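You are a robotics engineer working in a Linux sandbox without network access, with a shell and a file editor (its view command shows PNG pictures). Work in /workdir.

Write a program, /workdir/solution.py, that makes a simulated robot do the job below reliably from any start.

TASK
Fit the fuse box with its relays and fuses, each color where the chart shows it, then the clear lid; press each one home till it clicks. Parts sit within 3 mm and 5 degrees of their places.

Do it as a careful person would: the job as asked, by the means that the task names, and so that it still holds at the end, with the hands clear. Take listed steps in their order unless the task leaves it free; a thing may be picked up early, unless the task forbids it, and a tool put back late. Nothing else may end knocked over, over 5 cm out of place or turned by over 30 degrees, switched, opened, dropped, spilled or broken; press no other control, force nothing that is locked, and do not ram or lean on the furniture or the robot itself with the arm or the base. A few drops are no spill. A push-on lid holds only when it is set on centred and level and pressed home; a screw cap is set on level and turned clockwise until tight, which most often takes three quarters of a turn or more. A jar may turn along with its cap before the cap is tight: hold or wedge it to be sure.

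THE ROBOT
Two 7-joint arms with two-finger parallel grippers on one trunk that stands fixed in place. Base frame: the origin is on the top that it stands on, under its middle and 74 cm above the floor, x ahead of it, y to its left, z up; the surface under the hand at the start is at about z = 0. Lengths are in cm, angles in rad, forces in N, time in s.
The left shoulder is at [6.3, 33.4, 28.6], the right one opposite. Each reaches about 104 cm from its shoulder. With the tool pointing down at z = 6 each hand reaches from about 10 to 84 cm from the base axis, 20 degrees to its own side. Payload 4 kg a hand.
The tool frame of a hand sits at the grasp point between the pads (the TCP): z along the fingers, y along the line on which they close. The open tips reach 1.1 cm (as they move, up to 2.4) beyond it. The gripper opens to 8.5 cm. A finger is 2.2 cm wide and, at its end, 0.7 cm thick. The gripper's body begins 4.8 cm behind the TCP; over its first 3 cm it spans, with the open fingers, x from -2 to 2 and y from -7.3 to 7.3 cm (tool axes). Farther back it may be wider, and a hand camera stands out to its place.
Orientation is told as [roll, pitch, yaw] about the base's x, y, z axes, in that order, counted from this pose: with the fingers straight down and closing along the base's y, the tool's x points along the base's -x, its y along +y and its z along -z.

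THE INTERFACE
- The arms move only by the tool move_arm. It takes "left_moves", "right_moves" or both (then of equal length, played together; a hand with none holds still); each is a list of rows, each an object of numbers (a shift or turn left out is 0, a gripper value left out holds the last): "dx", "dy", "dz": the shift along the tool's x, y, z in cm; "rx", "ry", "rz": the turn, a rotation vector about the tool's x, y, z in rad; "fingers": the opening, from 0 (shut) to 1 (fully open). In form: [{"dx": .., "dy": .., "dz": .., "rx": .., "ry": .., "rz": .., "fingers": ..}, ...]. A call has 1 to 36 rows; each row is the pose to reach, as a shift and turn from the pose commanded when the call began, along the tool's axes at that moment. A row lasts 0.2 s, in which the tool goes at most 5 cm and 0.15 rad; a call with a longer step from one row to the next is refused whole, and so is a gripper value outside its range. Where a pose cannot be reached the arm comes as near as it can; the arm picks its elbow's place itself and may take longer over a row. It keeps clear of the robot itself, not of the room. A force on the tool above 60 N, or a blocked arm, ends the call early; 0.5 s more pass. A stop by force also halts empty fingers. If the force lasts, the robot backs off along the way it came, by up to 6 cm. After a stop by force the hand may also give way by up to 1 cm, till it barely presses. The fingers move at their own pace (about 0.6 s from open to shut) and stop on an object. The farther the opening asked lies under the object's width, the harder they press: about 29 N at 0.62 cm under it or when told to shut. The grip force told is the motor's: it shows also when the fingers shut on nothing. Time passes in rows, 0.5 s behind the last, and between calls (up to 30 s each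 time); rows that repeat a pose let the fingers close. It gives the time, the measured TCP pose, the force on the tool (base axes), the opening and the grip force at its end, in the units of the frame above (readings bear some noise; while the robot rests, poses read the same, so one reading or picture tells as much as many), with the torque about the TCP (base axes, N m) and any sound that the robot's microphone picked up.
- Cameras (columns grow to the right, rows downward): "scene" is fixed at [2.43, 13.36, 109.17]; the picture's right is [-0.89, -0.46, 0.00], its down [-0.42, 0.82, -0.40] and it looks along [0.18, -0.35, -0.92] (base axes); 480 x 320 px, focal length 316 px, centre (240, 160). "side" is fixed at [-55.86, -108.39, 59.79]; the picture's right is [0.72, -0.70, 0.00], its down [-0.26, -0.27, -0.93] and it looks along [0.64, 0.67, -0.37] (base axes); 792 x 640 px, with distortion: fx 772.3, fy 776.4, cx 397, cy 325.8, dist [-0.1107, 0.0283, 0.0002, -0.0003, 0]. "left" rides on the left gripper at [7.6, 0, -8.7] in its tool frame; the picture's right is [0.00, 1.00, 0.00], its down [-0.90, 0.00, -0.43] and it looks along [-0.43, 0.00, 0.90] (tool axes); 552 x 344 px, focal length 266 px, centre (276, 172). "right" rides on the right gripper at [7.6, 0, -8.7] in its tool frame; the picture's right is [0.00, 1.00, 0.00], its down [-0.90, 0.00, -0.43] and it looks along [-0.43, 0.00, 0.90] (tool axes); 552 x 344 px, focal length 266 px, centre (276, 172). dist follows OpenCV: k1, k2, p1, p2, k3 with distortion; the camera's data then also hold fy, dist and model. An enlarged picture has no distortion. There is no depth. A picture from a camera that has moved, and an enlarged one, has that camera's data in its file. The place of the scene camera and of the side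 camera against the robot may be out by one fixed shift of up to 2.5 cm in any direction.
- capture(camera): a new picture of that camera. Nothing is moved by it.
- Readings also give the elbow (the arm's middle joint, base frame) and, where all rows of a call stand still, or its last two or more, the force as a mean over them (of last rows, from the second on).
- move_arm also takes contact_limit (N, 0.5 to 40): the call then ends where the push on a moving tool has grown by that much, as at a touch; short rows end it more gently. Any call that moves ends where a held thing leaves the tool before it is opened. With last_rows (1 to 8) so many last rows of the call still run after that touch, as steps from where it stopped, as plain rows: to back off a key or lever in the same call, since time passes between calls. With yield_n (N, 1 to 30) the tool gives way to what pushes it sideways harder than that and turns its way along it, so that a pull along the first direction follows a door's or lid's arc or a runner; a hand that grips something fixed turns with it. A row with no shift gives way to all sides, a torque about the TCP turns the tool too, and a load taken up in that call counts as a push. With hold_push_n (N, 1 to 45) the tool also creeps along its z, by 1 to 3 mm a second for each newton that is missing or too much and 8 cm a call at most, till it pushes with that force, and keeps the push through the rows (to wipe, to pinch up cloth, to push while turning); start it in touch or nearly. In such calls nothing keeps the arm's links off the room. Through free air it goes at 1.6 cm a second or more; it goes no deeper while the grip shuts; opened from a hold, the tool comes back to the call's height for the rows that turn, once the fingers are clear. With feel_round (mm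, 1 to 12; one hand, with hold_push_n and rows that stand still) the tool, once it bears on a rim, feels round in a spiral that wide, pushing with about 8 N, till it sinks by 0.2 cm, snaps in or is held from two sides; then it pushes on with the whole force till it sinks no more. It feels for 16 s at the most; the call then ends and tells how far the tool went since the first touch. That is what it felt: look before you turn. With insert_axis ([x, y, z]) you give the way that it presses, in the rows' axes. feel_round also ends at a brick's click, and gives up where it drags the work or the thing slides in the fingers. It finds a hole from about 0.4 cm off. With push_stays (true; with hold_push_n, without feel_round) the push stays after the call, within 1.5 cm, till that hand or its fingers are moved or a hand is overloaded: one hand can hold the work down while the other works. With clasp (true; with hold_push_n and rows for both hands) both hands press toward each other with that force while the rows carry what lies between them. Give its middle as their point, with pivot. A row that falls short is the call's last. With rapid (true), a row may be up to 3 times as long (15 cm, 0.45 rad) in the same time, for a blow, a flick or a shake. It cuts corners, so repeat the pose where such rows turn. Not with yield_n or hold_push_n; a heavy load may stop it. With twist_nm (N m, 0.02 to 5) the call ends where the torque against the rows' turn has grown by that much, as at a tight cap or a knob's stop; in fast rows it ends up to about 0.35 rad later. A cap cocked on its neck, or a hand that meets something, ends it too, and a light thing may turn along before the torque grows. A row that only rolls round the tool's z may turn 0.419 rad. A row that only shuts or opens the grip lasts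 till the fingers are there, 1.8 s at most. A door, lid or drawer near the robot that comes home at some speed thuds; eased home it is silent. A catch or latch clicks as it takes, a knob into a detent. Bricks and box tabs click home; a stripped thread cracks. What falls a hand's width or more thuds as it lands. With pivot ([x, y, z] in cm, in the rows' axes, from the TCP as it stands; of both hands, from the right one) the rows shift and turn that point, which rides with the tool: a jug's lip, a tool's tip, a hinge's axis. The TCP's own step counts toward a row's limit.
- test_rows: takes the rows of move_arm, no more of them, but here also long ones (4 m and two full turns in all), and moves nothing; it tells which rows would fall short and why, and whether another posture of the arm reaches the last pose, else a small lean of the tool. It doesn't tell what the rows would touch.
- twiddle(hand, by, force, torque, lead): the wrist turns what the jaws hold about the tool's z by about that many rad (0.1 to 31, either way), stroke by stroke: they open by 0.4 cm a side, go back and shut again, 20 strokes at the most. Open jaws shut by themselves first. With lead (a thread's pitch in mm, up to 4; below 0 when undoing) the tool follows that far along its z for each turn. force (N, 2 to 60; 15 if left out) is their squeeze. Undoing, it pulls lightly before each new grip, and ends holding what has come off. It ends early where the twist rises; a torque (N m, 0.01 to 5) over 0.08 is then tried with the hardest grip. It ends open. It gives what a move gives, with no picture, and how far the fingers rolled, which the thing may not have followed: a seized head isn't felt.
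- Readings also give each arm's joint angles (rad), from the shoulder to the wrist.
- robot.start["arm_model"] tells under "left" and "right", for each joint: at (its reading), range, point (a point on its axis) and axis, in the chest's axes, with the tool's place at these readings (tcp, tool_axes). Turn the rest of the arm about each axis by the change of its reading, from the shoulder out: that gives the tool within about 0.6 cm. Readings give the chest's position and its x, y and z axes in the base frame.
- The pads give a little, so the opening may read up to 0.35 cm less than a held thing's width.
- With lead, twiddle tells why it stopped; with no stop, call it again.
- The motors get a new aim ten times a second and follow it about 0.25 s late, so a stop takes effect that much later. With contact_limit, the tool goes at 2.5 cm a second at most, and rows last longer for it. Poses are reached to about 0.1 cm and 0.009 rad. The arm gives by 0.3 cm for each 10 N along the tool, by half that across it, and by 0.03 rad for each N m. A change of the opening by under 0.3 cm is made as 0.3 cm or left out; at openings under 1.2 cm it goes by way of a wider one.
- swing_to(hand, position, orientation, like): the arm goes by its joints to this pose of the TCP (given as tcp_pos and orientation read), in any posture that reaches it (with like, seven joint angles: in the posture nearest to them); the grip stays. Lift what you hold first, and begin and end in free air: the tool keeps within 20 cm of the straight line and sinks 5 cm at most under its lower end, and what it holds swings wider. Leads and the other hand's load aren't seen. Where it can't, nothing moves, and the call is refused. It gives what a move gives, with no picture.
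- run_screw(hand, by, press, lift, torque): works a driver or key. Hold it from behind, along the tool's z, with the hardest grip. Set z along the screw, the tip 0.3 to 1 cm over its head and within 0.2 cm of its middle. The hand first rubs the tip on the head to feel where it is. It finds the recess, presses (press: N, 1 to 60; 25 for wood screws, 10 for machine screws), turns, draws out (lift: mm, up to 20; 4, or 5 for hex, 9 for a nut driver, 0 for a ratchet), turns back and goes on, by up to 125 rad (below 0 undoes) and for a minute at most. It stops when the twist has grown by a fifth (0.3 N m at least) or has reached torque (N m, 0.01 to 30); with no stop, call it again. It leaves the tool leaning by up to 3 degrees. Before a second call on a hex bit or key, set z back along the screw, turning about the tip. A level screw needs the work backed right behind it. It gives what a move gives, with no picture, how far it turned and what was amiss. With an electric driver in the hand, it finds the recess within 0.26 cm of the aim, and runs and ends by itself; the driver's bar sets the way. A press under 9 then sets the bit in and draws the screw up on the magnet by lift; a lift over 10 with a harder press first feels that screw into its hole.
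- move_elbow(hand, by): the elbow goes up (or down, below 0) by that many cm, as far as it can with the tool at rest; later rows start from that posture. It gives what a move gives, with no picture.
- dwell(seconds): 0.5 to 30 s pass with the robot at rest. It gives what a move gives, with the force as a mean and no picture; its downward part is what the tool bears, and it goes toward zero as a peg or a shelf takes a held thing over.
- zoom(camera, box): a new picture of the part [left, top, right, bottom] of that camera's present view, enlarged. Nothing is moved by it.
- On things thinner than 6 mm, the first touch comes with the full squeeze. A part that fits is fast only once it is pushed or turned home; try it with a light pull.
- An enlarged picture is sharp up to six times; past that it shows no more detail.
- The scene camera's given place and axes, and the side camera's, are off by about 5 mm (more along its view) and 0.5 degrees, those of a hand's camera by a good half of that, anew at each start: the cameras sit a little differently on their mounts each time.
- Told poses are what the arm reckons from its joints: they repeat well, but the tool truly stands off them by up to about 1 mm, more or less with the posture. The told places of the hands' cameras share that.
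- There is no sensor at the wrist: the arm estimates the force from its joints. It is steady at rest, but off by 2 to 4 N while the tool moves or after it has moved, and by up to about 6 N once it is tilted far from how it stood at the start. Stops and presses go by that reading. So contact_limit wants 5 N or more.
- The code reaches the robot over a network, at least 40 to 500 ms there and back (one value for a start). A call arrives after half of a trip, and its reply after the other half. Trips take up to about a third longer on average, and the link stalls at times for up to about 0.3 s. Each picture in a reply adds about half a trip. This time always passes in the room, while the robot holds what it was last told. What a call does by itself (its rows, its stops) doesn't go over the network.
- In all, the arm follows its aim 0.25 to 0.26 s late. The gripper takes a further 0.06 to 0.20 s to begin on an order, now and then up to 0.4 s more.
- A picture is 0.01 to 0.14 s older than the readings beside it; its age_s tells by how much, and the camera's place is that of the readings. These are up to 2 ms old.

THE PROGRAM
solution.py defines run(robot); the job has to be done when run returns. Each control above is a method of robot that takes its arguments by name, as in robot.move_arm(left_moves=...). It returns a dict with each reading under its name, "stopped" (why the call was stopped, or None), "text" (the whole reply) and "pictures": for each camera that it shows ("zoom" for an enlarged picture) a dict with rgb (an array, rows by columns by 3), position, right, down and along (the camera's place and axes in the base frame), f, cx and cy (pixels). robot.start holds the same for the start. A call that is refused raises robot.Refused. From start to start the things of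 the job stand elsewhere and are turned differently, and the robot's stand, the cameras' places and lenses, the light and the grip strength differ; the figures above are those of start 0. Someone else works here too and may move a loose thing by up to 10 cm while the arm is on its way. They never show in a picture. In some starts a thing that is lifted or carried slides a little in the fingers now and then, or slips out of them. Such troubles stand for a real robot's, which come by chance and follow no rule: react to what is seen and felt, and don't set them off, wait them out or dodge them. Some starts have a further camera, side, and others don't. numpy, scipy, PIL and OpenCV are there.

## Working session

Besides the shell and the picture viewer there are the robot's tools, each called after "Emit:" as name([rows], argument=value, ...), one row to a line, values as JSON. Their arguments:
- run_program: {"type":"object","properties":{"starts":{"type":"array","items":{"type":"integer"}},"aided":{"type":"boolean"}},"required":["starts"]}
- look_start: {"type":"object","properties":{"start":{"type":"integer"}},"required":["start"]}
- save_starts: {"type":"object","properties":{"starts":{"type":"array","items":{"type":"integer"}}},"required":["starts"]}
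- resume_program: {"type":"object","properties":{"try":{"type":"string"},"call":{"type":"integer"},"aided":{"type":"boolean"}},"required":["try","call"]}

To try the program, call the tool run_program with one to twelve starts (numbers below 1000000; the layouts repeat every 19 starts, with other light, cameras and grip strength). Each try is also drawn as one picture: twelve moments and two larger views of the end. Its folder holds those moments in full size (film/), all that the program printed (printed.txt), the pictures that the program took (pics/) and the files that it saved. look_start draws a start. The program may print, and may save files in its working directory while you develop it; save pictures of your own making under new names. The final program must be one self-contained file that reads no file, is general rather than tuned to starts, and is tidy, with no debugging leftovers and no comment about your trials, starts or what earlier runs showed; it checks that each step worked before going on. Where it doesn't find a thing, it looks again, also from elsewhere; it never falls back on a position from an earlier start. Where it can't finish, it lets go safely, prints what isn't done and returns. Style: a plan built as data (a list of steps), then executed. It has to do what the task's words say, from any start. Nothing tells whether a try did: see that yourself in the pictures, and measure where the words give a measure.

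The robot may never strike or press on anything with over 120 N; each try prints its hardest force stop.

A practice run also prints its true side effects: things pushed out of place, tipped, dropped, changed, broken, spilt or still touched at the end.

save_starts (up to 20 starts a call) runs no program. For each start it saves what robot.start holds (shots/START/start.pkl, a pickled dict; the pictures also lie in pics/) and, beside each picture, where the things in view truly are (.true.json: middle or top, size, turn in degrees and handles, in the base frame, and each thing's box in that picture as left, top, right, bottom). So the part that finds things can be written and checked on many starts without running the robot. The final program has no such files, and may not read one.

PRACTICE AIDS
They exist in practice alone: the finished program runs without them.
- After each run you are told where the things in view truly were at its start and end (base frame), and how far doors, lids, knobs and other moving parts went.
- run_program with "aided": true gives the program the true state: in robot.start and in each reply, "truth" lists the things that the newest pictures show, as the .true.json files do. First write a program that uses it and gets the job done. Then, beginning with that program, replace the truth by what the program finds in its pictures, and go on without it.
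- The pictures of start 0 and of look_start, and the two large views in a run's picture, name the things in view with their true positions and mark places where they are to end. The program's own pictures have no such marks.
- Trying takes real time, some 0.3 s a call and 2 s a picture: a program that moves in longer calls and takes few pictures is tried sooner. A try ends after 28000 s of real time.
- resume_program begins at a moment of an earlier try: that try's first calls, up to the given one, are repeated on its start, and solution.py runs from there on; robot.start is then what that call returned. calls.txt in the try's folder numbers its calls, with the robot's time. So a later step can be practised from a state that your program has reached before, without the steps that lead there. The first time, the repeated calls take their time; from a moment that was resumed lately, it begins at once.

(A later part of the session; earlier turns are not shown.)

Emit:
run_program(starts=[2,5,6,7,8,15], aided=true)

```text
start 2: the program ran to its end; ended at 11301 s after 4705 calls; force stops 0; side effects: none; picture: runs/022_start2/film.png
truly, at the start (base frame, cm): green fuse middle [28.4, -20.7, 0.7], turned -114.0 degrees; pink fuse middle [31.7, -2.0, 0.7], turned 110.0 degrees; red fuse middle [1.8, -23.5, 0.7], turned -37.0 degrees; blue fuse middle [21.6, -20.8, 0.7], turned -23.0 degrees; yellow fuse middle [29.7, 27.9, 0.7], turned 55.0 degrees; blue fuse middle [13.3, 0.2, 0.7], turned 152.0 degrees; pink fuse middle [33.1, 11.7, 0.7], turned -83.0 degrees; yellow fuse middle [26.2, -7.1, 0.7], turned 169.0 degrees; red fuse middle [9.3, 5.3, 0.7], turned 157.0 degrees; green fuse middle [5.0, -7.5, 0.7], turned -30.0 degrees; gray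 relay middle [23.3, 36.1, 1.2], turned -16.0 degrees; orange relay middle [6.7, 50.1, 1.2], turned 42.0 degrees; white relay middle [32.3, 35.5, 1.2], turned -101.0 degrees; gray relay middle [7.0, 11.2, 1.2], turned 166.0 degrees; clear lid middle [40.4, 53.1, 2.9], turned 57.0 degrees; fuse chart middle [51.1, 11.0, 13.3], turned -84.0 degrees
truly, at the end (base frame, cm): green fuse middle [14.4, 9.8, 4.2], turned -90.0 degrees; pink fuse middle [14.4, 20.6, 4.2], turned -90.0 degrees; red fuse middle [14.4, 13.4, 4.2], turned -90.0 degrees; blue fuse middle [30.0, -15.0, 0.7], turned 150.0 degrees; yellow fuse middle [18.8, 9.8, 4.2], turned 90.0 degrees; blue fuse middle [18.8, 13.4, 4.2], turned 90.0 degrees; pink fuse middle [18.8, 20.6, 4.2], turned 90.0 degrees; yellow fuse middle [14.4, 17.0, 4.2], turned -90.0 degrees; red fuse middle [18.8, 17.0, 4.2], turned 90.0 degrees; green fuse middle [18.8, 24.2, 4.2], turned -90.0 degrees; gray relay middle [23.5, 9.8, 4.8], turned 90.0 degrees; orange relay middle [23.5, 19.4, 4.8], turned -90.0 degrees; white relay middle [23.5, 14.6, 4.8], turned 90.0 degrees; gray relay middle [23.4, 24.2, 4.9], turned -90.0 degrees; clear lid middle [40.4, 53.1, 2.9], turned 57.0 degrees
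Not fitted: blue fuse, pink fuse, lid.

start 5: the program ran to its end; ended at 3979 s after 2181 calls; force stops 0; side effects: none; picture: runs/022_start5/film.png
truly, at the start (base frame, cm): pink fuse middle [38.8, 12.8, 0.7], turned -61.0 degrees; red fuse middle [33.7, 12.7, 0.7], turned 171.0 degrees; blue fuse middle [15.0, -7.9, 0.7], turned 144.0 degrees; yellow fuse middle [15.7, 0.2, 0.7], turned 100.0 degrees; blue fuse middle [34.9, 1.6, 0.7], turned 25.0 degrees; pink fuse middle [52.2, 15.7, 0.7], turned -97.0 degrees; yellow fuse middle [34.4, -11.7, 0.7], turned 86.0 degrees; red fuse middle [62.1, 17.8, 0.7], turned 84.0 degrees; green fuse middle [26.3, 3.7, 0.7], turned -38.0 degrees; gray relay middle [61.2, 32.4, 1.2], turned -101.0 degrees; orange relay middle [88.1, 12.5, 1.2], turned 178.0 degrees; white relay middle [90.1, -5.6, 1.2], turned 122.0 degrees; gray relay middle [89.5, 19.9, 1.2], turned 31.0 degrees; clear lid middle [76.3, 2.2, 2.9], turned -93.0 degrees; fuse chart middle [46.2, -28.6, 13.3], turned 168.0 degrees
truly, at the end (base frame, cm): pink fuse middle [55.6, 10.6, 4.2], turned -180.0 degrees; red fuse middle [48.4, 10.6, 4.2], turned 0.0 degrees; blue fuse middle [59.2, 10.6, 4.2], turned 180.0 degrees; yellow fuse middle [52.0, 10.6, 4.2], turned -180.0 degrees; blue fuse middle [48.4, 6.2, 4.2], turned 0.0 degrees; yellow fuse middle [44.8, 6.2, 4.2], turned 0.0 degrees; red fuse middle [52.0, 6.2, 4.2], turned -180.0 degrees; green fuse middle [59.2, 6.2, 4.2], turned 0.0 degrees; gray relay middle [44.8, 1.5, 4.8], turned 0.0 degrees; orange relay middle [54.4, 1.5, 4.9], turned -180.0 degrees; white relay middle [49.6, 1.5, 4.8], turned -180.0 degrees; gray relay middle [59.2, 1.5, 4.8],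 turned 180.0 degrees; clear lid middle [53.5, 12.4, 6.0], turned -19.0 degrees
Not fitted: lid.

start 6: the program ran to its end; ended at 5687 s after 2663 calls; force stops 0; side effects: none; picture: runs/022_start6/film.png
truly, at the start (base frame, cm): green fuse middle [15.7, -11.3, 0.7], turned 131.0 degrees; pink fuse middle [26.0, -14.7, 0.7], turned -15.0 degrees; red fuse middle [4.3, -9.5, 0.7], turned -83.0 degrees; blue fuse middle [22.1, -26.9, 0.7], turned -170.0 degrees; yellow fuse middle [25.0, -19.5, 0.7], turned 65.0 degrees; blue fuse middle [7.2, 12.0, 0.7], turned -69.0 degrees; pink fuse middle [31.3, -33.9, 0.7], turned -166.0 degrees; yellow fuse middle [-1.5, -11.1, 0.7], turned -118.0 degrees; red fuse middle [36.2, 0.1, 0.7], turned -179.0 degrees; green fuse middle [33.1, -17.6, 0.7], turned -148.0 degrees; gray relay middle [32.1, 16.6, 1.2], turned 60.0 degrees; orange relay middle [13.9, 11.5, 1.2], turned 98.0 degrees; white relay middle [6.5, 20.0, 1.2], turned -15.0 degrees; gray relay middle [13.7, 2.7, 1.2], turned -16.0 degrees; clear lid middle [43.0, 33.5, 2.9], turned 144.0 degrees; fuse chart middle [54.5, -9.0, 13.3], turned -76.0 degrees
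truly, at the end (base frame, cm): green fuse middle [23.8, 9.2, 4.2], turned -90.0 degrees; pink fuse middle [23.8, 5.6, 4.2], turned 90.0 degrees; red fuse middle [19.4, -1.6, 4.2], turned -90.0 degrees; blue fuse middle [19.4, 9.2, 4.2], turned 90.0 degrees; yellow fuse middle [23.8, -5.2, 4.2], turned 90.0 degrees; blue fuse middle [23.8, -1.6, 4.2], turned -90.0 degrees; pink fuse middle [19.4, 5.6, 4.2], turned 90.0 degrees; yellow fuse middle [19.4, 2.0, 4.2], turned -90.0 degrees; red fuse middle [23.8, 2.0, 4.2], turned 90.0 degrees; green fuse middle [19.4, -5.2, 4.3], turned -90.0 degrees; gray relay middle [28.5, -5.2, 4.8], turned -90.0 degrees; orange relay middle [28.5, 4.4, 4.8], turned 90.0 degrees; white relay middle [28.5, -0.4, 4.8], turned -90.0 degrees; gray relay middle [28.5, 9.2, 4.8], turned -90.0 degrees; clear lid middle [16.4, 5.0, 5.6], turned 70.0 degrees
Not fitted: lid.

start 7: the program ran to its end; ended at 3582 s after 2123 calls; force stops 0; side effects: none; picture: runs/022_start7/film.png
truly, at the start (base frame, cm): green fuse middle [20.7, -52.0, 0.7], turned 83.0 degrees; pink fuse middle [32.2, -27.6, 0.7], turned 6.0 degrees; red fuse middle [27.7, -37.4, 0.7], turned -61.0 degrees; blue fuse middle [23.6, -30.4, 0.7], turned 96.0 degrees; yellow fuse middle [37.1, -30.7, 0.7], turned -84.0 degrees; blue fuse middle [7.2, -46.3, 0.7], turned 99.0 degrees; pink fuse middle [39.6, -45.9, 0.7], turned -27.0 degrees; yellow fuse middle [6.3, -17.6, 0.7], turned 3.0 degrees; red fuse middle [14.7, -40.0, 0.7], turned -61.0 degrees; green fuse middle [17.7, -21.8, 0.7], turned 100.0 degrees; gray relay middle [32.8, 8.6, 1.2], turned -127.0 degrees; orange relay middle [39.4, -10.5, 1.2], turned -137.0 degrees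; white relay middle [36.6, -0.7, 1.2], turned 144.0 degrees; gray relay middle [3.1, 10.1, 1.2], turned -15.0 degrees; clear lid middle [48.7, 26.3, 2.9], turned 11.0 degrees; fuse chart middle [57.9, -14.0, 13.3], turned -104.0 degrees
truly, at the end (base frame, cm): green fuse middle [19.4, -15.2, 4.2], turned -90.0 degrees; pink fuse middle [19.4, -4.4, 4.2], turned -90.0 degrees; red fuse middle [23.8, -8.0, 4.2], turned 90.0 degrees; blue fuse middle [23.8, -11.6, 4.2], turned 90.0 degrees; yellow fuse middle [19.4, -8.0, 4.2], turned -90.0 degrees; blue fuse middle [19.4, -0.8, 4.2], turned 90.0 degrees; pink fuse middle [23.8, -4.4, 4.2], turned -90.0 degrees; yellow fuse middle [23.8, -15.2, 4.2], turned -90.0 degrees; red fuse middle [19.4, -11.6, 4.2], turned 90.0 degrees; green fuse middle [23.8, -0.8, 4.2], turned 90.0 degrees; gray relay middle [28.5, -0.8, 4.8], turned -90.0 degrees; orange relay middle [28.5, -5.6, 4.8], turned -90.0 degrees; white relay middle [28.5, -10.4, 4.8], turned 90.0 degrees; gray relay middle [30.4, -14.7, 5.8], turned -90.0 degrees; clear lid middle [48.7, 26.3, 2.9], turned 11.0 degrees
Not fitted: gray relay, lid.

start 8: the program ran to its end; ended at 4963 s after 2433 calls; force stops 0; side effects: none; picture: runs/022_start8/film.png
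truly, at the start (base frame, cm): green fuse middle [37.2, 30.6, 0.7], turned 176.0 degrees; pink fuse middle [29.3, -8.3, 0.7], turned 58.0 degrees; red fuse middle [1.0, 7.7, 0.7], turned 74.0 degrees; blue fuse middle [46.2, -7.6, 0.7], turned -84.0 degrees; yellow fuse middle [64.1, -3.1, 0.7], turned 90.0 degrees; blue fuse middle [36.6, -0.6, 0.7], turned -113.0 degrees; pink fuse middle [49.2, 22.2, 0.7], turned -139.0 degrees; yellow fuse middle [53.5, 27.9, 0.7], turned -179.0 degrees; red fuse middle [31.2, 11.8, 0.7], turned 138.0 degrees; green fuse middle [32.3, 5.5, 0.7], turned -80.0 degrees; gray relay middle [91.2, 17.3, 1.2], turned -176.0 degrees; orange relay middle [52.4, -8.5, 1.2], turned 84.0 degrees; white relay middle [57.8, 23.1, 1.2], turned 14.0 degrees; gray relay middle [74.8, 7.0, 1.2], turned -119.0 degrees; clear lid middle [82.3, -9.5, 2.9], turned -38.0 degrees; fuse chart middle [40.8, -27.0, 13.3], turned -178.0 degrees
truly, at the end (base frame, cm): green fuse middle [37.2, 30.6, 0.7], turned 176.0 degrees; pink fuse middle [29.3, -8.3, 0.7], turned 58.0 degrees; red fuse middle [1.0, 7.7, 0.7], turned 74.0 degrees; blue fuse middle [46.2, -7.6, 0.7], turned -84.0 degrees; yellow fuse middle [63.4, -6.2, 0.7], turned 84.0 degrees; blue fuse middle [36.6, -0.6, 0.7], turned -113.0 degrees; pink fuse middle [51.7, 4.7, 4.7], turned -44.0 degrees; yellow fuse middle [53.5, 27.9, 0.7], turned -179.0 degrees; red fuse middle [31.2, 11.8, 0.7], turned 138.0 degrees; green fuse middle [59.2, 6.2, 4.2], turned -180.0 degrees; gray relay middle [44.8, 1.5, 4.8], turned -180.0 degrees; orange relay middle [54.4, 1.5, 4.8], turned -180.0 degrees; white relay middle [49.6, 1.5, 4.8], turned 0.0 degrees; gray relay middle [59.2, 1.5, 4.8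], turned 0.0 degrees; clear lid middle [82.4, -9.5, 2.9], turned -38.0 degrees; fuse chart middle [40.8, -27.0, 13.3], turned -178.0 degrees
Not fitted: pink fuse, red fuse, blue fuse, yellow fuse, blue fuse, pink fuse, yellow fuse, red fuse, green fuse, lid.

start 15: the program ran to its end; ended at 4969 s after 2761 calls; force stops 0; side effects: none; picture: runs/022_start15/film.png
truly, at the start (base frame, cm): green fuse middle [9.1, -4.1, 0.7], turned 177.0 degrees; pink fuse middle [42.4, 8.3, 0.7], turned 123.0 degrees; red fuse middle [9.5, -18.8, 0.7], turned 19.0 degrees; blue fuse middle [45.8, 2.8, 0.7], turned -178.0 degrees; yellow fuse middle [41.8, 20.1, 0.7], turned 154.0 degrees; blue fuse middle [32.1, -34.4, 0.7], turned -72.0 degrees; pink fuse middle [35.9, -8.7, 0.7], turned -142.0 degrees; yellow fuse middle [37.5, 2.6, 0.7], turned -32.0 degrees; red fuse middle [23.0, -10.7, 0.7], turned -30.0 degrees; green fuse middle [21.7, -3.0, 0.7], turned -153.0 degrees; gray relay middle [15.4, 37.1, 1.2], turned 41.0 degrees; orange relay middle [10.8, 13.9, 1.2], turned -66.0 degrees; white relay middle [40.3, 40.7, 1.2], turned -109.0 degrees; gray relay middle [45.3, 27.2, 1.2], turned -118.0 degrees; clear lid middle [39.0, 57.7, 2.9], turned 118.0 degrees; fuse chart middle [63.1, 6.5, 13.3], turned -100.0 degrees
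truly, at the end (base frame, cm): green fuse middle [28.8, 24.2, 4.2], turned -90.0 degrees; pink fuse middle [28.8, 20.6, 4.2], turned -90.0 degrees; red fuse middle [24.4, 13.4, 4.2], turned 90.0 degrees; blue fuse middle [28.8, 13.4, 4.2], turned 90.0 degrees; yellow fuse middle [28.8, 9.8, 4.2], turned -90.0 degrees; blue fuse middle [24.4, 24.2, 4.2], turned 90.0 degrees; pink fuse middle [24.4, 20.6, 4.2], turned 90.0 degrees; yellow fuse middle [24.4, 17.0, 4.2], turned -90.0 degrees; red fuse middle [28.8, 17.0, 4.2], turned 90.0 degrees; green fuse middle [24.4, 9.8, 4.2], turned -90.0 degrees; gray relay middle [33.4, 9.8, 4.9], turned 90.0 degrees; orange relay middle [33.5, 19.4, 4.8], turned 90.0 degrees; white relay middle [33.5, 14.6, 4.8], turned 90.0 degrees; gray relay middle [33.5, 24.2, 4.8], turned 90.0 degrees; clear lid middle [27.0, 14.5, 6.5], turned 92.0 degrees
Not fitted: lid.
```

```bash
cd /workdir; ls; wc -l src/*.py
```

```text
both.sh
dev
e1.py
e2.py
e3.py
e4.py
e5.py
e6.py
e7.py
ed.py
ins.py
ld.py
m.py
mk
mont.py
o1.txt
o2.txt
ov.py
ov.txt
pics
pk.py
rep.sh
runs
shots
solution.py
src
src_bak1
src_ok1
start0
t1.py
t10.py
t11.py
t12.py
t13.py
t14.py
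t15.py
t16.py
t17.py
t18.py
t19.py
t2.py
t20.py
t21.py
t22.py
t23.py
t24.py
t25.py
t26.py
t27.py
t28.py
t29.py
t3.py
t30.py
t31.py
t32.py
t33.py
t34.py
t35.py
t36.py
t37.py
t4.py
t40.py
t41.py
t5.py
t6.py
t7.py
t8.py
t9.py
u.py
   116 src/a_head.py
   249 src/b_arm.py
   242 src/c_see.py
   293 src/c_tparts.py
   132 src/d_rig.py
   264 src/e_place.py
   262 src/f_survey.py
   199 src/g_plan.py
   141 src/h_work.py
   155 src/i_job.py
  2053 total
```

```bash
cd /workdir; cat src/a_head.py src/b_arm.py
```

```text
"""Fit a fuse box with its relays and fuses as its chart shows, then close it with its lid.

The parts lie on their sides.  Each is taken with a slanted hand, stood upright on the
bench, taken again from above, set into its socket and pressed home.  Lengths are in cm,
angles in rad, forces in N; a pose is a 4 x 4 matrix in the base frame.
"""
import heapq
import itertools
from collections import Counter, namedtuple
from contextlib import suppress
from dataclasses import dataclass, field
from functools import partial

import cv2
import numpy as np
from scipy.optimize import least_squares
from scipy.spatial.transform import Rotation

HANDS = ("left", "right")
UP = np.array([0.0, 0.0, 1.0])

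# A part's frame lies in the middle of its body, x along its wide side, z toward its printed top.
# half: half sizes of the body; pins: their length below it; seat: height of the middle when home;
# grip: how far below its top the finger tips go; push: the force that takes it home.
# The lid's body is its handle, with the tray as pins.
Kind = namedtuple("Kind", "name half pins seat grip push")
DECK = 4.0
FUSE = Kind("fuse", (0.85, 0.7, 1.45), 0.0, DECK + 0.25, 1.25, 20)
RELAY = Kind("relay", (1.5, 1.2, 1.275), 1.05, DECK + 1.3, 1.8, 22)
LID = Kind("lid", (3.25, 0.68, 0.85), 4.1, DECK + 4.25, 1.35, 34)
LID_HALF = (10.8, 7.8)
KIND_OF = {"red": FUSE, "pink": FUSE, "yellow": FUSE, "green": FUSE, "blue": FUSE,
           "orange": RELAY, "gray": RELAY, "white": RELAY, "black": LID}

# The box's frame lies on the bench under its middle, x along the rows, y toward the relays.
Socket = namedtuple("Socket", "kind x y")
SOCKETS = ([Socket(RELAY, 4.8 * i - 7.2, 4.7) for i in range(4)]
           + [Socket(FUSE, 3.6 * i - 7.2, y) for y in (0.0, -4.4) for i in range(5)])
LID_SOCKET = Socket(LID, 0.0, 0.0)
BOX_HALF = (10.6, 7.6)
OUTLINE = (3.24, 2.68)
LABEL_DROP = {RELAY: 2.0, FUSE: 1.45}
LABEL_HEIGHT = 0.63

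# The chart's face, and the drawing of the box on it.
CHART_HALF = (21.0, 15.0)
CHART_ROWS = {4.7: 7.95, 0.0: 0.7, -4.4: -6.3}
CHART_SCALE = 1.8


class Trouble(Exception):
    """A step did not go as meant; the job looks again and goes on from what it then sees."""


# ---------------------------------------------------------------------------- poses

def pose(rotation=np.eye(3), position=(0.0, 0.0, 0.0)):
    result = np.eye(4)
    result[:3, :3], result[:3, 3] = rotation, position
    return result


def shift(x=0.0, y=0.0, z=0.0):
    return pose(position=(x, y, z))


def turn(axis, angle):
    i, j = {"x": (1, 2), "y": (2, 0), "z": (0, 1)}[axis]
    result = np.eye(4)
    result[i, i] = result[j, j] = np.cos(angle)
    result[j, i], result[i, j] = np.sin(angle), -np.sin(angle)
    return result


def planar(x, y, yaw, z=0.0):
    return shift(x, y, z) @ turn("z", yaw)


def nudge(six):
    """The pose of a shift and a rotation vector."""
    return pose(Rotation.from_rotvec(six[3:]).as_matrix(), six[:3])


def difference(start, end):
    """The shift and rotation vector that lead from one pose to another, in the first one's axes."""
    step = np.linalg.inv(start) @ end
    return np.concatenate([step[:3, 3], Rotation.from_matrix(step[:3, :3]).as_rotvec()])


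def carry(frame, points):
    return np.asarray(points, float) @ frame[:3, :3].T + frame[:3, 3]


def corners(half):
    return np.array(list(itertools.product((-1, 1), repeat=3))) * half


def heading(frame):
    return np.arctan2(frame[1, 0], frame[0, 0])


def apart(first, second):
    """The distance over the bench between two poses."""
    return np.linalg.norm(first[:2, 3] - second[:2, 3])


def wrap(angle):
    return (angle + np.pi) % (2 * np.pi) - np.pi


def unit(vectors):
    return vectors / np.linalg.norm(vectors, axis=-1, keepdims=True)


DOWN = turn("y", np.pi)
CHART_FACE = shift(0, -9.75, 0.6) @ turn("x", np.pi / 3) @ shift(y=CHART_HALF[1])
# ---------------------------------------------------------------------------- arms and free space

PAD_HALF = 1.1
CAMERA = shift(7.65, 0, -8.67) @ turn("y", -0.4436) @ turn("z", np.pi / 2)


def finger_reach(opening):
    """How far the finger tips stand out beyond the TCP."""
    return np.interp(opening, (1.7, 3.0, 4.3, 6.5, 8.5), (2.38, 2.33, 2.17, 1.76, 1.07))


def hand_balls(opening):
    """Balls (x, y, z, radius) that cover wrist, cameras and gripper, in the tool frame."""
    tip, side = finger_reach(opening), opening / 2
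    balls = [(0, 0, -26, 5.4), (0, 0, -21, 5.0), (0, 0, -16, 4.9), (0, 0, -11.5, 4.7),
             (0, 0, -7.5, 3.2), (8.4, 0, -10, 2.6), (5.5, 0, -11, 1.6), (-4.7, 0, -9.8, 2.8),
             (6, 0, -15.7, 2.8)]
    for sign in (-1, 1):
        balls += [(5.7, 3 * sign, -15.7, 2.8), (0, 4.2 * sign, -7, 2.6),
                  (0, (side / 2 + 3.4) * sign, tip / 2 - 5.4, 2.3),
                  (0, (side + 1.2) * sign, tip - 4.6, 1.6)]
        balls += [(x, (side + 0.37) * sign, tip - back, 0.42)
                  for x in (-0.7, 0.7) for back in (0.42, 1.4, 2.5)]
    return np.array(balls, float)


def finger_hulls(opening):
    """Corner points of the pads and the links behind them, as the hand camera has them in view."""
    tip, side = finger_reach(opening), opening / 2
    pad = corners((1.2, 0.45, 2.0)) + (0, side + 0.4, tip - 1.9)
    link = np.vstack([corners((1.6, 1.3, 1.0)) + (0, side + 1.25, tip - 4.4),
                      corners((2.1, 2.0, 1.0)) + (0, side / 2 + 3.4, -5.5)])
    return [points * (1, sign, 1) for points in (pad, link) for sign in (-1, 1)]


def spin(axis, angles):
    """Rotation matrices about one axis."""
    skew = np.cross(np.eye(3), axis)
    angles = angles[:, None, None]
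    return np.eye(3) + np.sin(angles) * skew + (1 - np.cos(angles)) * (skew @ skew)


class Arm:
    """The kinematics of one arm; every method works on a batch of postures or poses."""

    MARGIN = 0.1

    def __init__(self, model, chest):
        self.home = np.array(model["at"])
        self.low, self.high = np.array(model["range"]).T
        self.points = carry(chest, model["point"])
        self.axes = unit(np.array(model["axis"]) @ chest[:3, :3].T)
        axes = Rotation.from_matrix(np.array(model["tool_axes"]).T).as_matrix()
        self.tool = chest @ pose(axes, model["tcp"])
        tool, points, axes = (part[0] for part in self.forward(np.zeros(7)))
        self.signs = np.sign(axes.sum(1))
        self.straight = tool[:3, :3]
        self.shoulder = np.append(points[0, :2], points[1, 2])
        self.lengths = np.diff([points[1, 2], points[3, 2], points[5, 2], tool[2, 3]])

    def forward(self, joints):
        """Tool poses, and the points and axes of the joints."""
        moved = np.atleast_2d(joints) - self.home
        frame = np.tile(np.eye(4), (len(moved), 1, 1))
        points, axes = np.empty((2, len(moved), 7, 3))
        for j in range(7):
            rotation = frame[:, :3, :3]
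            points[:, j] = rotation @ self.points[j] + frame[:, :3, 3]
            axes[:, j] = rotation @ self.axes[j]
            frame[:, :3, :3] = rotation @ spin(self.axes[j], moved[:, j])
            frame[:, :3, 3] = points[:, j] - frame[:, :3, :3] @ self.points[j]
        return frame @ self.tool, points, axes

    def follow(self, targets, joints, rounds=5):
        """The postures nearest the given ones that reach the targets, and whether they do."""
        joints = np.array(np.atleast_2d(joints))
        for _ in range(rounds):
            tool, points, axes = self.forward(joints)
            slip = targets[..., :3, :3] @ tool[:, :3, :3].transpose(0, 2, 1)
            miss = np.hstack([(targets[..., :3, 3] - tool[:, :3, 3]) / 30,
                              Rotation.from_matrix(slip).as_rotvec()])
            lever = np.cross(axes, tool[:, None, :3, 3] - points) / 30
            slope = np.concatenate([lever, axes], 2)
            damped = slope.transpose(0, 2, 1) @ slope + 2e-4 * np.eye(6)
            step = (slope @ np.linalg.solve(damped, miss[..., None]))[..., 0]
            joints += step / np.maximum(1, np.abs(step).max(1, keepdims=True) / 0.4)
        inside = ((joints > self.low + self.MARGIN) & (joints < self.high - self.MARGIN)).all(1)
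        return joints, inside & (joints[:, 3] > 0.25) & (np.linalg.norm(miss, axis=1) < 2e-3)

    def postures(self, targets, swivels=(0.0, -0.45, 0.45, -0.9, 0.9)):
        """Postures that reach the targets: the target's index, the joints, and how strained."""
        upper, fore, hand = self.lengths
        span = targets[:, :3, 3] - hand * targets[:, :3, 2] - self.shoulder
        length = np.linalg.norm(span, axis=1)
        near = np.flatnonzero((length < upper + fore - 0.5) & (length > 25))
        index, swivel = np.repeat(near, len(swivels)), np.tile(swivels, len(near))
        if not len(index):
            return index, np.empty((0, 7)), swivel
        span, length = span[index], length[index, None]
        side = unit(np.cross(UP, span))
        lifted = (np.cos(swivel)[:, None] * np.cross(unit(span), side)
                  + np.sin(swivel)[:, None] * side)
        along = (upper ** 2 + length ** 2 - fore ** 2) / (2 * length)
        elbow = along * unit(span) + np.sqrt(upper ** 2 - along ** 2) * lifted
        ahead = np.where((elbow[:, :2] * span[:, :2]).sum(1) < 0, -1, 1)
        angles, rotation = [], np.eye(3)
        for link, sign in ((elbow, ahead), (span - elbow, 1), (targets[index, :3, 2], 1)):
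            x, y, z = (unit(link)[:, None] @ rotation)[:, 0].T
            angles += [np.arctan2(sign * y, sign * x), sign * np.arccos(np.clip(z, -1, 1))]
            rotation = rotation @ spin(UP, angles[-2]) @ spin((0, 1, 0), angles[-1])
        rest = rotation.transpose(0, 2, 1) @ targets[index, :3, :3] @ self.straight.T
        angles.append(np.arctan2(rest[:, 1, 0], rest[:, 0, 0]))
        joints = np.stack(angles, 1) * self.signs
        likely = ((joints > self.low) & (joints < self.high)).all(1)
        index, swivel, joints = index[likely], swivel[likely], joints[likely]
        if not len(index):
            return index, joints, swivel
        joints, reached = self.follow(targets[index], joints)
        room = np.minimum(joints - self.low, self.high - joints)
        x, y, _ = self.forward(joints)[1][:, 3].T
        by_mast = np.maximum(0, 16 - x) * np.clip((26 - y * np.sign(self.shoulder[1])) / 10, 0, 1)
        strain = 2 * swivel ** 2 + 4 * np.maximum(0, 0.45 - room).sum(1) + 0.3 * by_mast
        return index[reached], joints[reached], strain[reached]

    def rods(self, joints):
        """Column, upper arm, forearm, hand and camera as (start, end, radius)."""
        tool, points, _ = (part[0] for part in self.forward(joints))
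        return [(self.shoulder * (1, 1, 0), self.shoulder, 5.2), (points[1], points[3], 6.5),
                (points[3], points[5], 6.0), (points[5], carry(tool, (0, 0, -4)), 7.0),
                (carry(tool, (5, 0, -16)), carry(tool, (7, 0, -10)), 5.0)]

    def balls(self, joints, tool_balls):
        """Centres and radii of balls that cover the links (the first nine) and the hand."""
        tool, points, _ = self.forward(joints)
        share = np.array([0.3, 0.55, 0.8, 1.0, 0.2, 0.4, 0.6, 0.8, 1.0])[:, None]
        start, end = points[:, [1] * 4 + [3] * 5], points[:, [3] * 4 + [5] * 5]
        hand = tool_balls[:, :3] @ tool[:, :3, :3].transpose(0, 2, 1) + tool[:, None, :3, 3]
        radii = np.append([7, 7, 7.5, 8.5, 7, 6.5, 6.5, 6.5, 7], tool_balls[:, 3])
        return np.concatenate([start + share * (end - start), hand], 1), radii


def block_distance(points, block):
    frame, half = block
    beyond = np.abs((points - frame[:3, 3]) @ frame[:3, :3]) - half
    return np.linalg.norm(np.maximum(beyond, 0), axis=-1) + np.minimum(beyond.max(-1), 0)


def rod_distance(points, start, end, radius):
    line = end - start
    share = np.clip(((points - start) * line).sum(-1) / (line * line).sum(-1), 0, 1)
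    return np.linalg.norm(points - start - share[..., None] * line, axis=-1) - radius


# What stands fixed on the robot's own footing: the camera mast and the arms' sockets.
MAST_RODS = [(np.array([0, 0, -1.0]), np.array([0, 0, 2.0]), 5.2),
             (np.array([0, 0, 2.0]), np.array([0, 0, 7.0]), 4.0),
             (np.array([0, 0, 11.0]), np.array([-22, 0, 91.0]), 2.6)]
MAST_BLOCKS = [(shift(-2.2, 0, 10), (9.6, 2.8, 1.4)), (shift(-8.4, 0, 10.5), (3.4, 3.4, 2.0))]


class Space:
    """The free space of one arm with its opening and load, while all else stands still."""

    def __init__(self, arm, rods, blocks, low_blocks, tool_balls):
        self.arm, self.rods, self.blocks, self.low_blocks = arm, rods, blocks, low_blocks
        self.tool_balls = tool_balls

    def gaps(self, centres, radii, links=0):
        """How far balls are from all else; the first few are the links, which pass over low blocks."""
        gap = centres[..., 2] - radii + np.where(radii < 1, 0.4, -0.2)
        for rod in self.rods:
            gap = np.minimum(gap, rod_distance(centres, *rod) - radii)
        for first, blocks in ((0, self.blocks), (links, self.low_blocks)):
            for frame, half in blocks:
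                extent = np.abs(frame[:3, :3]) @ half + 4
                near = (np.abs(centres - frame[:3, 3]) < extent + radii[:, None]).all(-1)
                near[:, :first] = False
                distance = block_distance(centres[near], (frame, half)) - radii[near.nonzero()[1]]
                gap[near] = np.minimum(gap[near], distance)
        return gap

    def room_for_hand(self, tools):
        centres = self.tool_balls[:, :3] @ tools[:, :3, :3].transpose(0, 2, 1) + tools[:, None, :3, 3]
        return self.gaps(centres, self.tool_balls[:, 3]).min(1)

    def clearance(self, joints):
        """The least distance between the arm and anything else, up to 4 cm, for each posture."""
        centres, radii = self.arm.balls(joints, self.tool_balls)
        gap = self.gaps(centres, radii, 8)
        shoulder = self.arm.shoulder
        column = rod_distance(centres[:, 8:], shoulder * (1, 1, 0), shoulder, 5.4)
        upper = rod_distance(centres[:, 8:], shoulder, centres[:, 3:4], 5.6)
        gap[:, 8:] = np.minimum(gap[:, 8:], np.minimum(column, upper) - radii[8:])
        return np.minimum(gap.min(1), 4)

    def stroke(self, joints, path):
        """Follow straight lines through the poses of path (batch, stop): joints, least clearance."""
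        worst = self.clearance(joints)
        for target in path.transpose(1, 0, 2, 3):
            joints, reached = self.arm.follow(target, joints, 4)
            worst = np.minimum(worst, np.where(reached, self.clearance(joints), -np.inf))
        return joints, worst

    def route(self, start, goal, familiar, rng):
        """Postures between which the joints can move straight from start to goal, or None.

        It tries the way above the ends first, then familiar postures, then random ones.
        """
        ends = np.array([start, goal])
        slack = np.maximum(0, 2.0 - self.clearance(ends)) + 0.05

        def free(i, j):
            count = int(np.abs(nodes[i] - nodes[j]) @ (40, 40, 30, 30, 18, 18, 7)) + 3
            line = np.linspace(nodes[i], nodes[j], count)
            away = np.abs(line[:, None] - ends).max(2)
            needed = 2.0 - (slack * np.clip(1.5 - 3 * away, 0, 1)).max(1)
            return (self.clearance(line) >= needed).all()

        nodes, tools = ends, self.arm.forward(ends)[0]
        for rise in (5, 12, 22, 32):
            raised, reached = self.arm.follow(shift(z=rise) @ tools, ends, 8)
            nodes = np.vstack([nodes, raised[reached]])
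        known = {}
        for count in (0, 20, 70):
            mix = rng.random((count, 1))
            extra = start + mix * (goal - start) + rng.normal(0, 0.4, (count, 7))
            extra[:, 1] -= 0.25
            extra = np.clip(extra, self.arm.low + 0.15, self.arm.high - 0.15)
            if count:
                nodes, familiar = np.vstack([nodes, familiar, extra[self.clearance(extra) > 2.5]]), np.empty((0, 7))
            queue, done = [(0.0, 0.0, [0])], set()
            while queue:
                _, cost, way = heapq.heappop(queue)
                last, edge = way[-1], tuple(way[-2:])
                if last in done:
                    continue
                if len(way) > 1:
                    if edge not in known:
                        known[edge] = free(*edge)
                    if not known[edge]:
                        continue
                if last == 1:
                    return nodes[way[1:]]
                done.add(last)
                for n in set(range(len(nodes))) - done:
                    further = cost + 0.3 + np.linalg.norm(nodes[n] - nodes[last])
                    guess = further + np.linalg.norm(nodes[n] - goal)
                    heapq.heappush(queue, (guess, further, way + [n]))
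        return None
```

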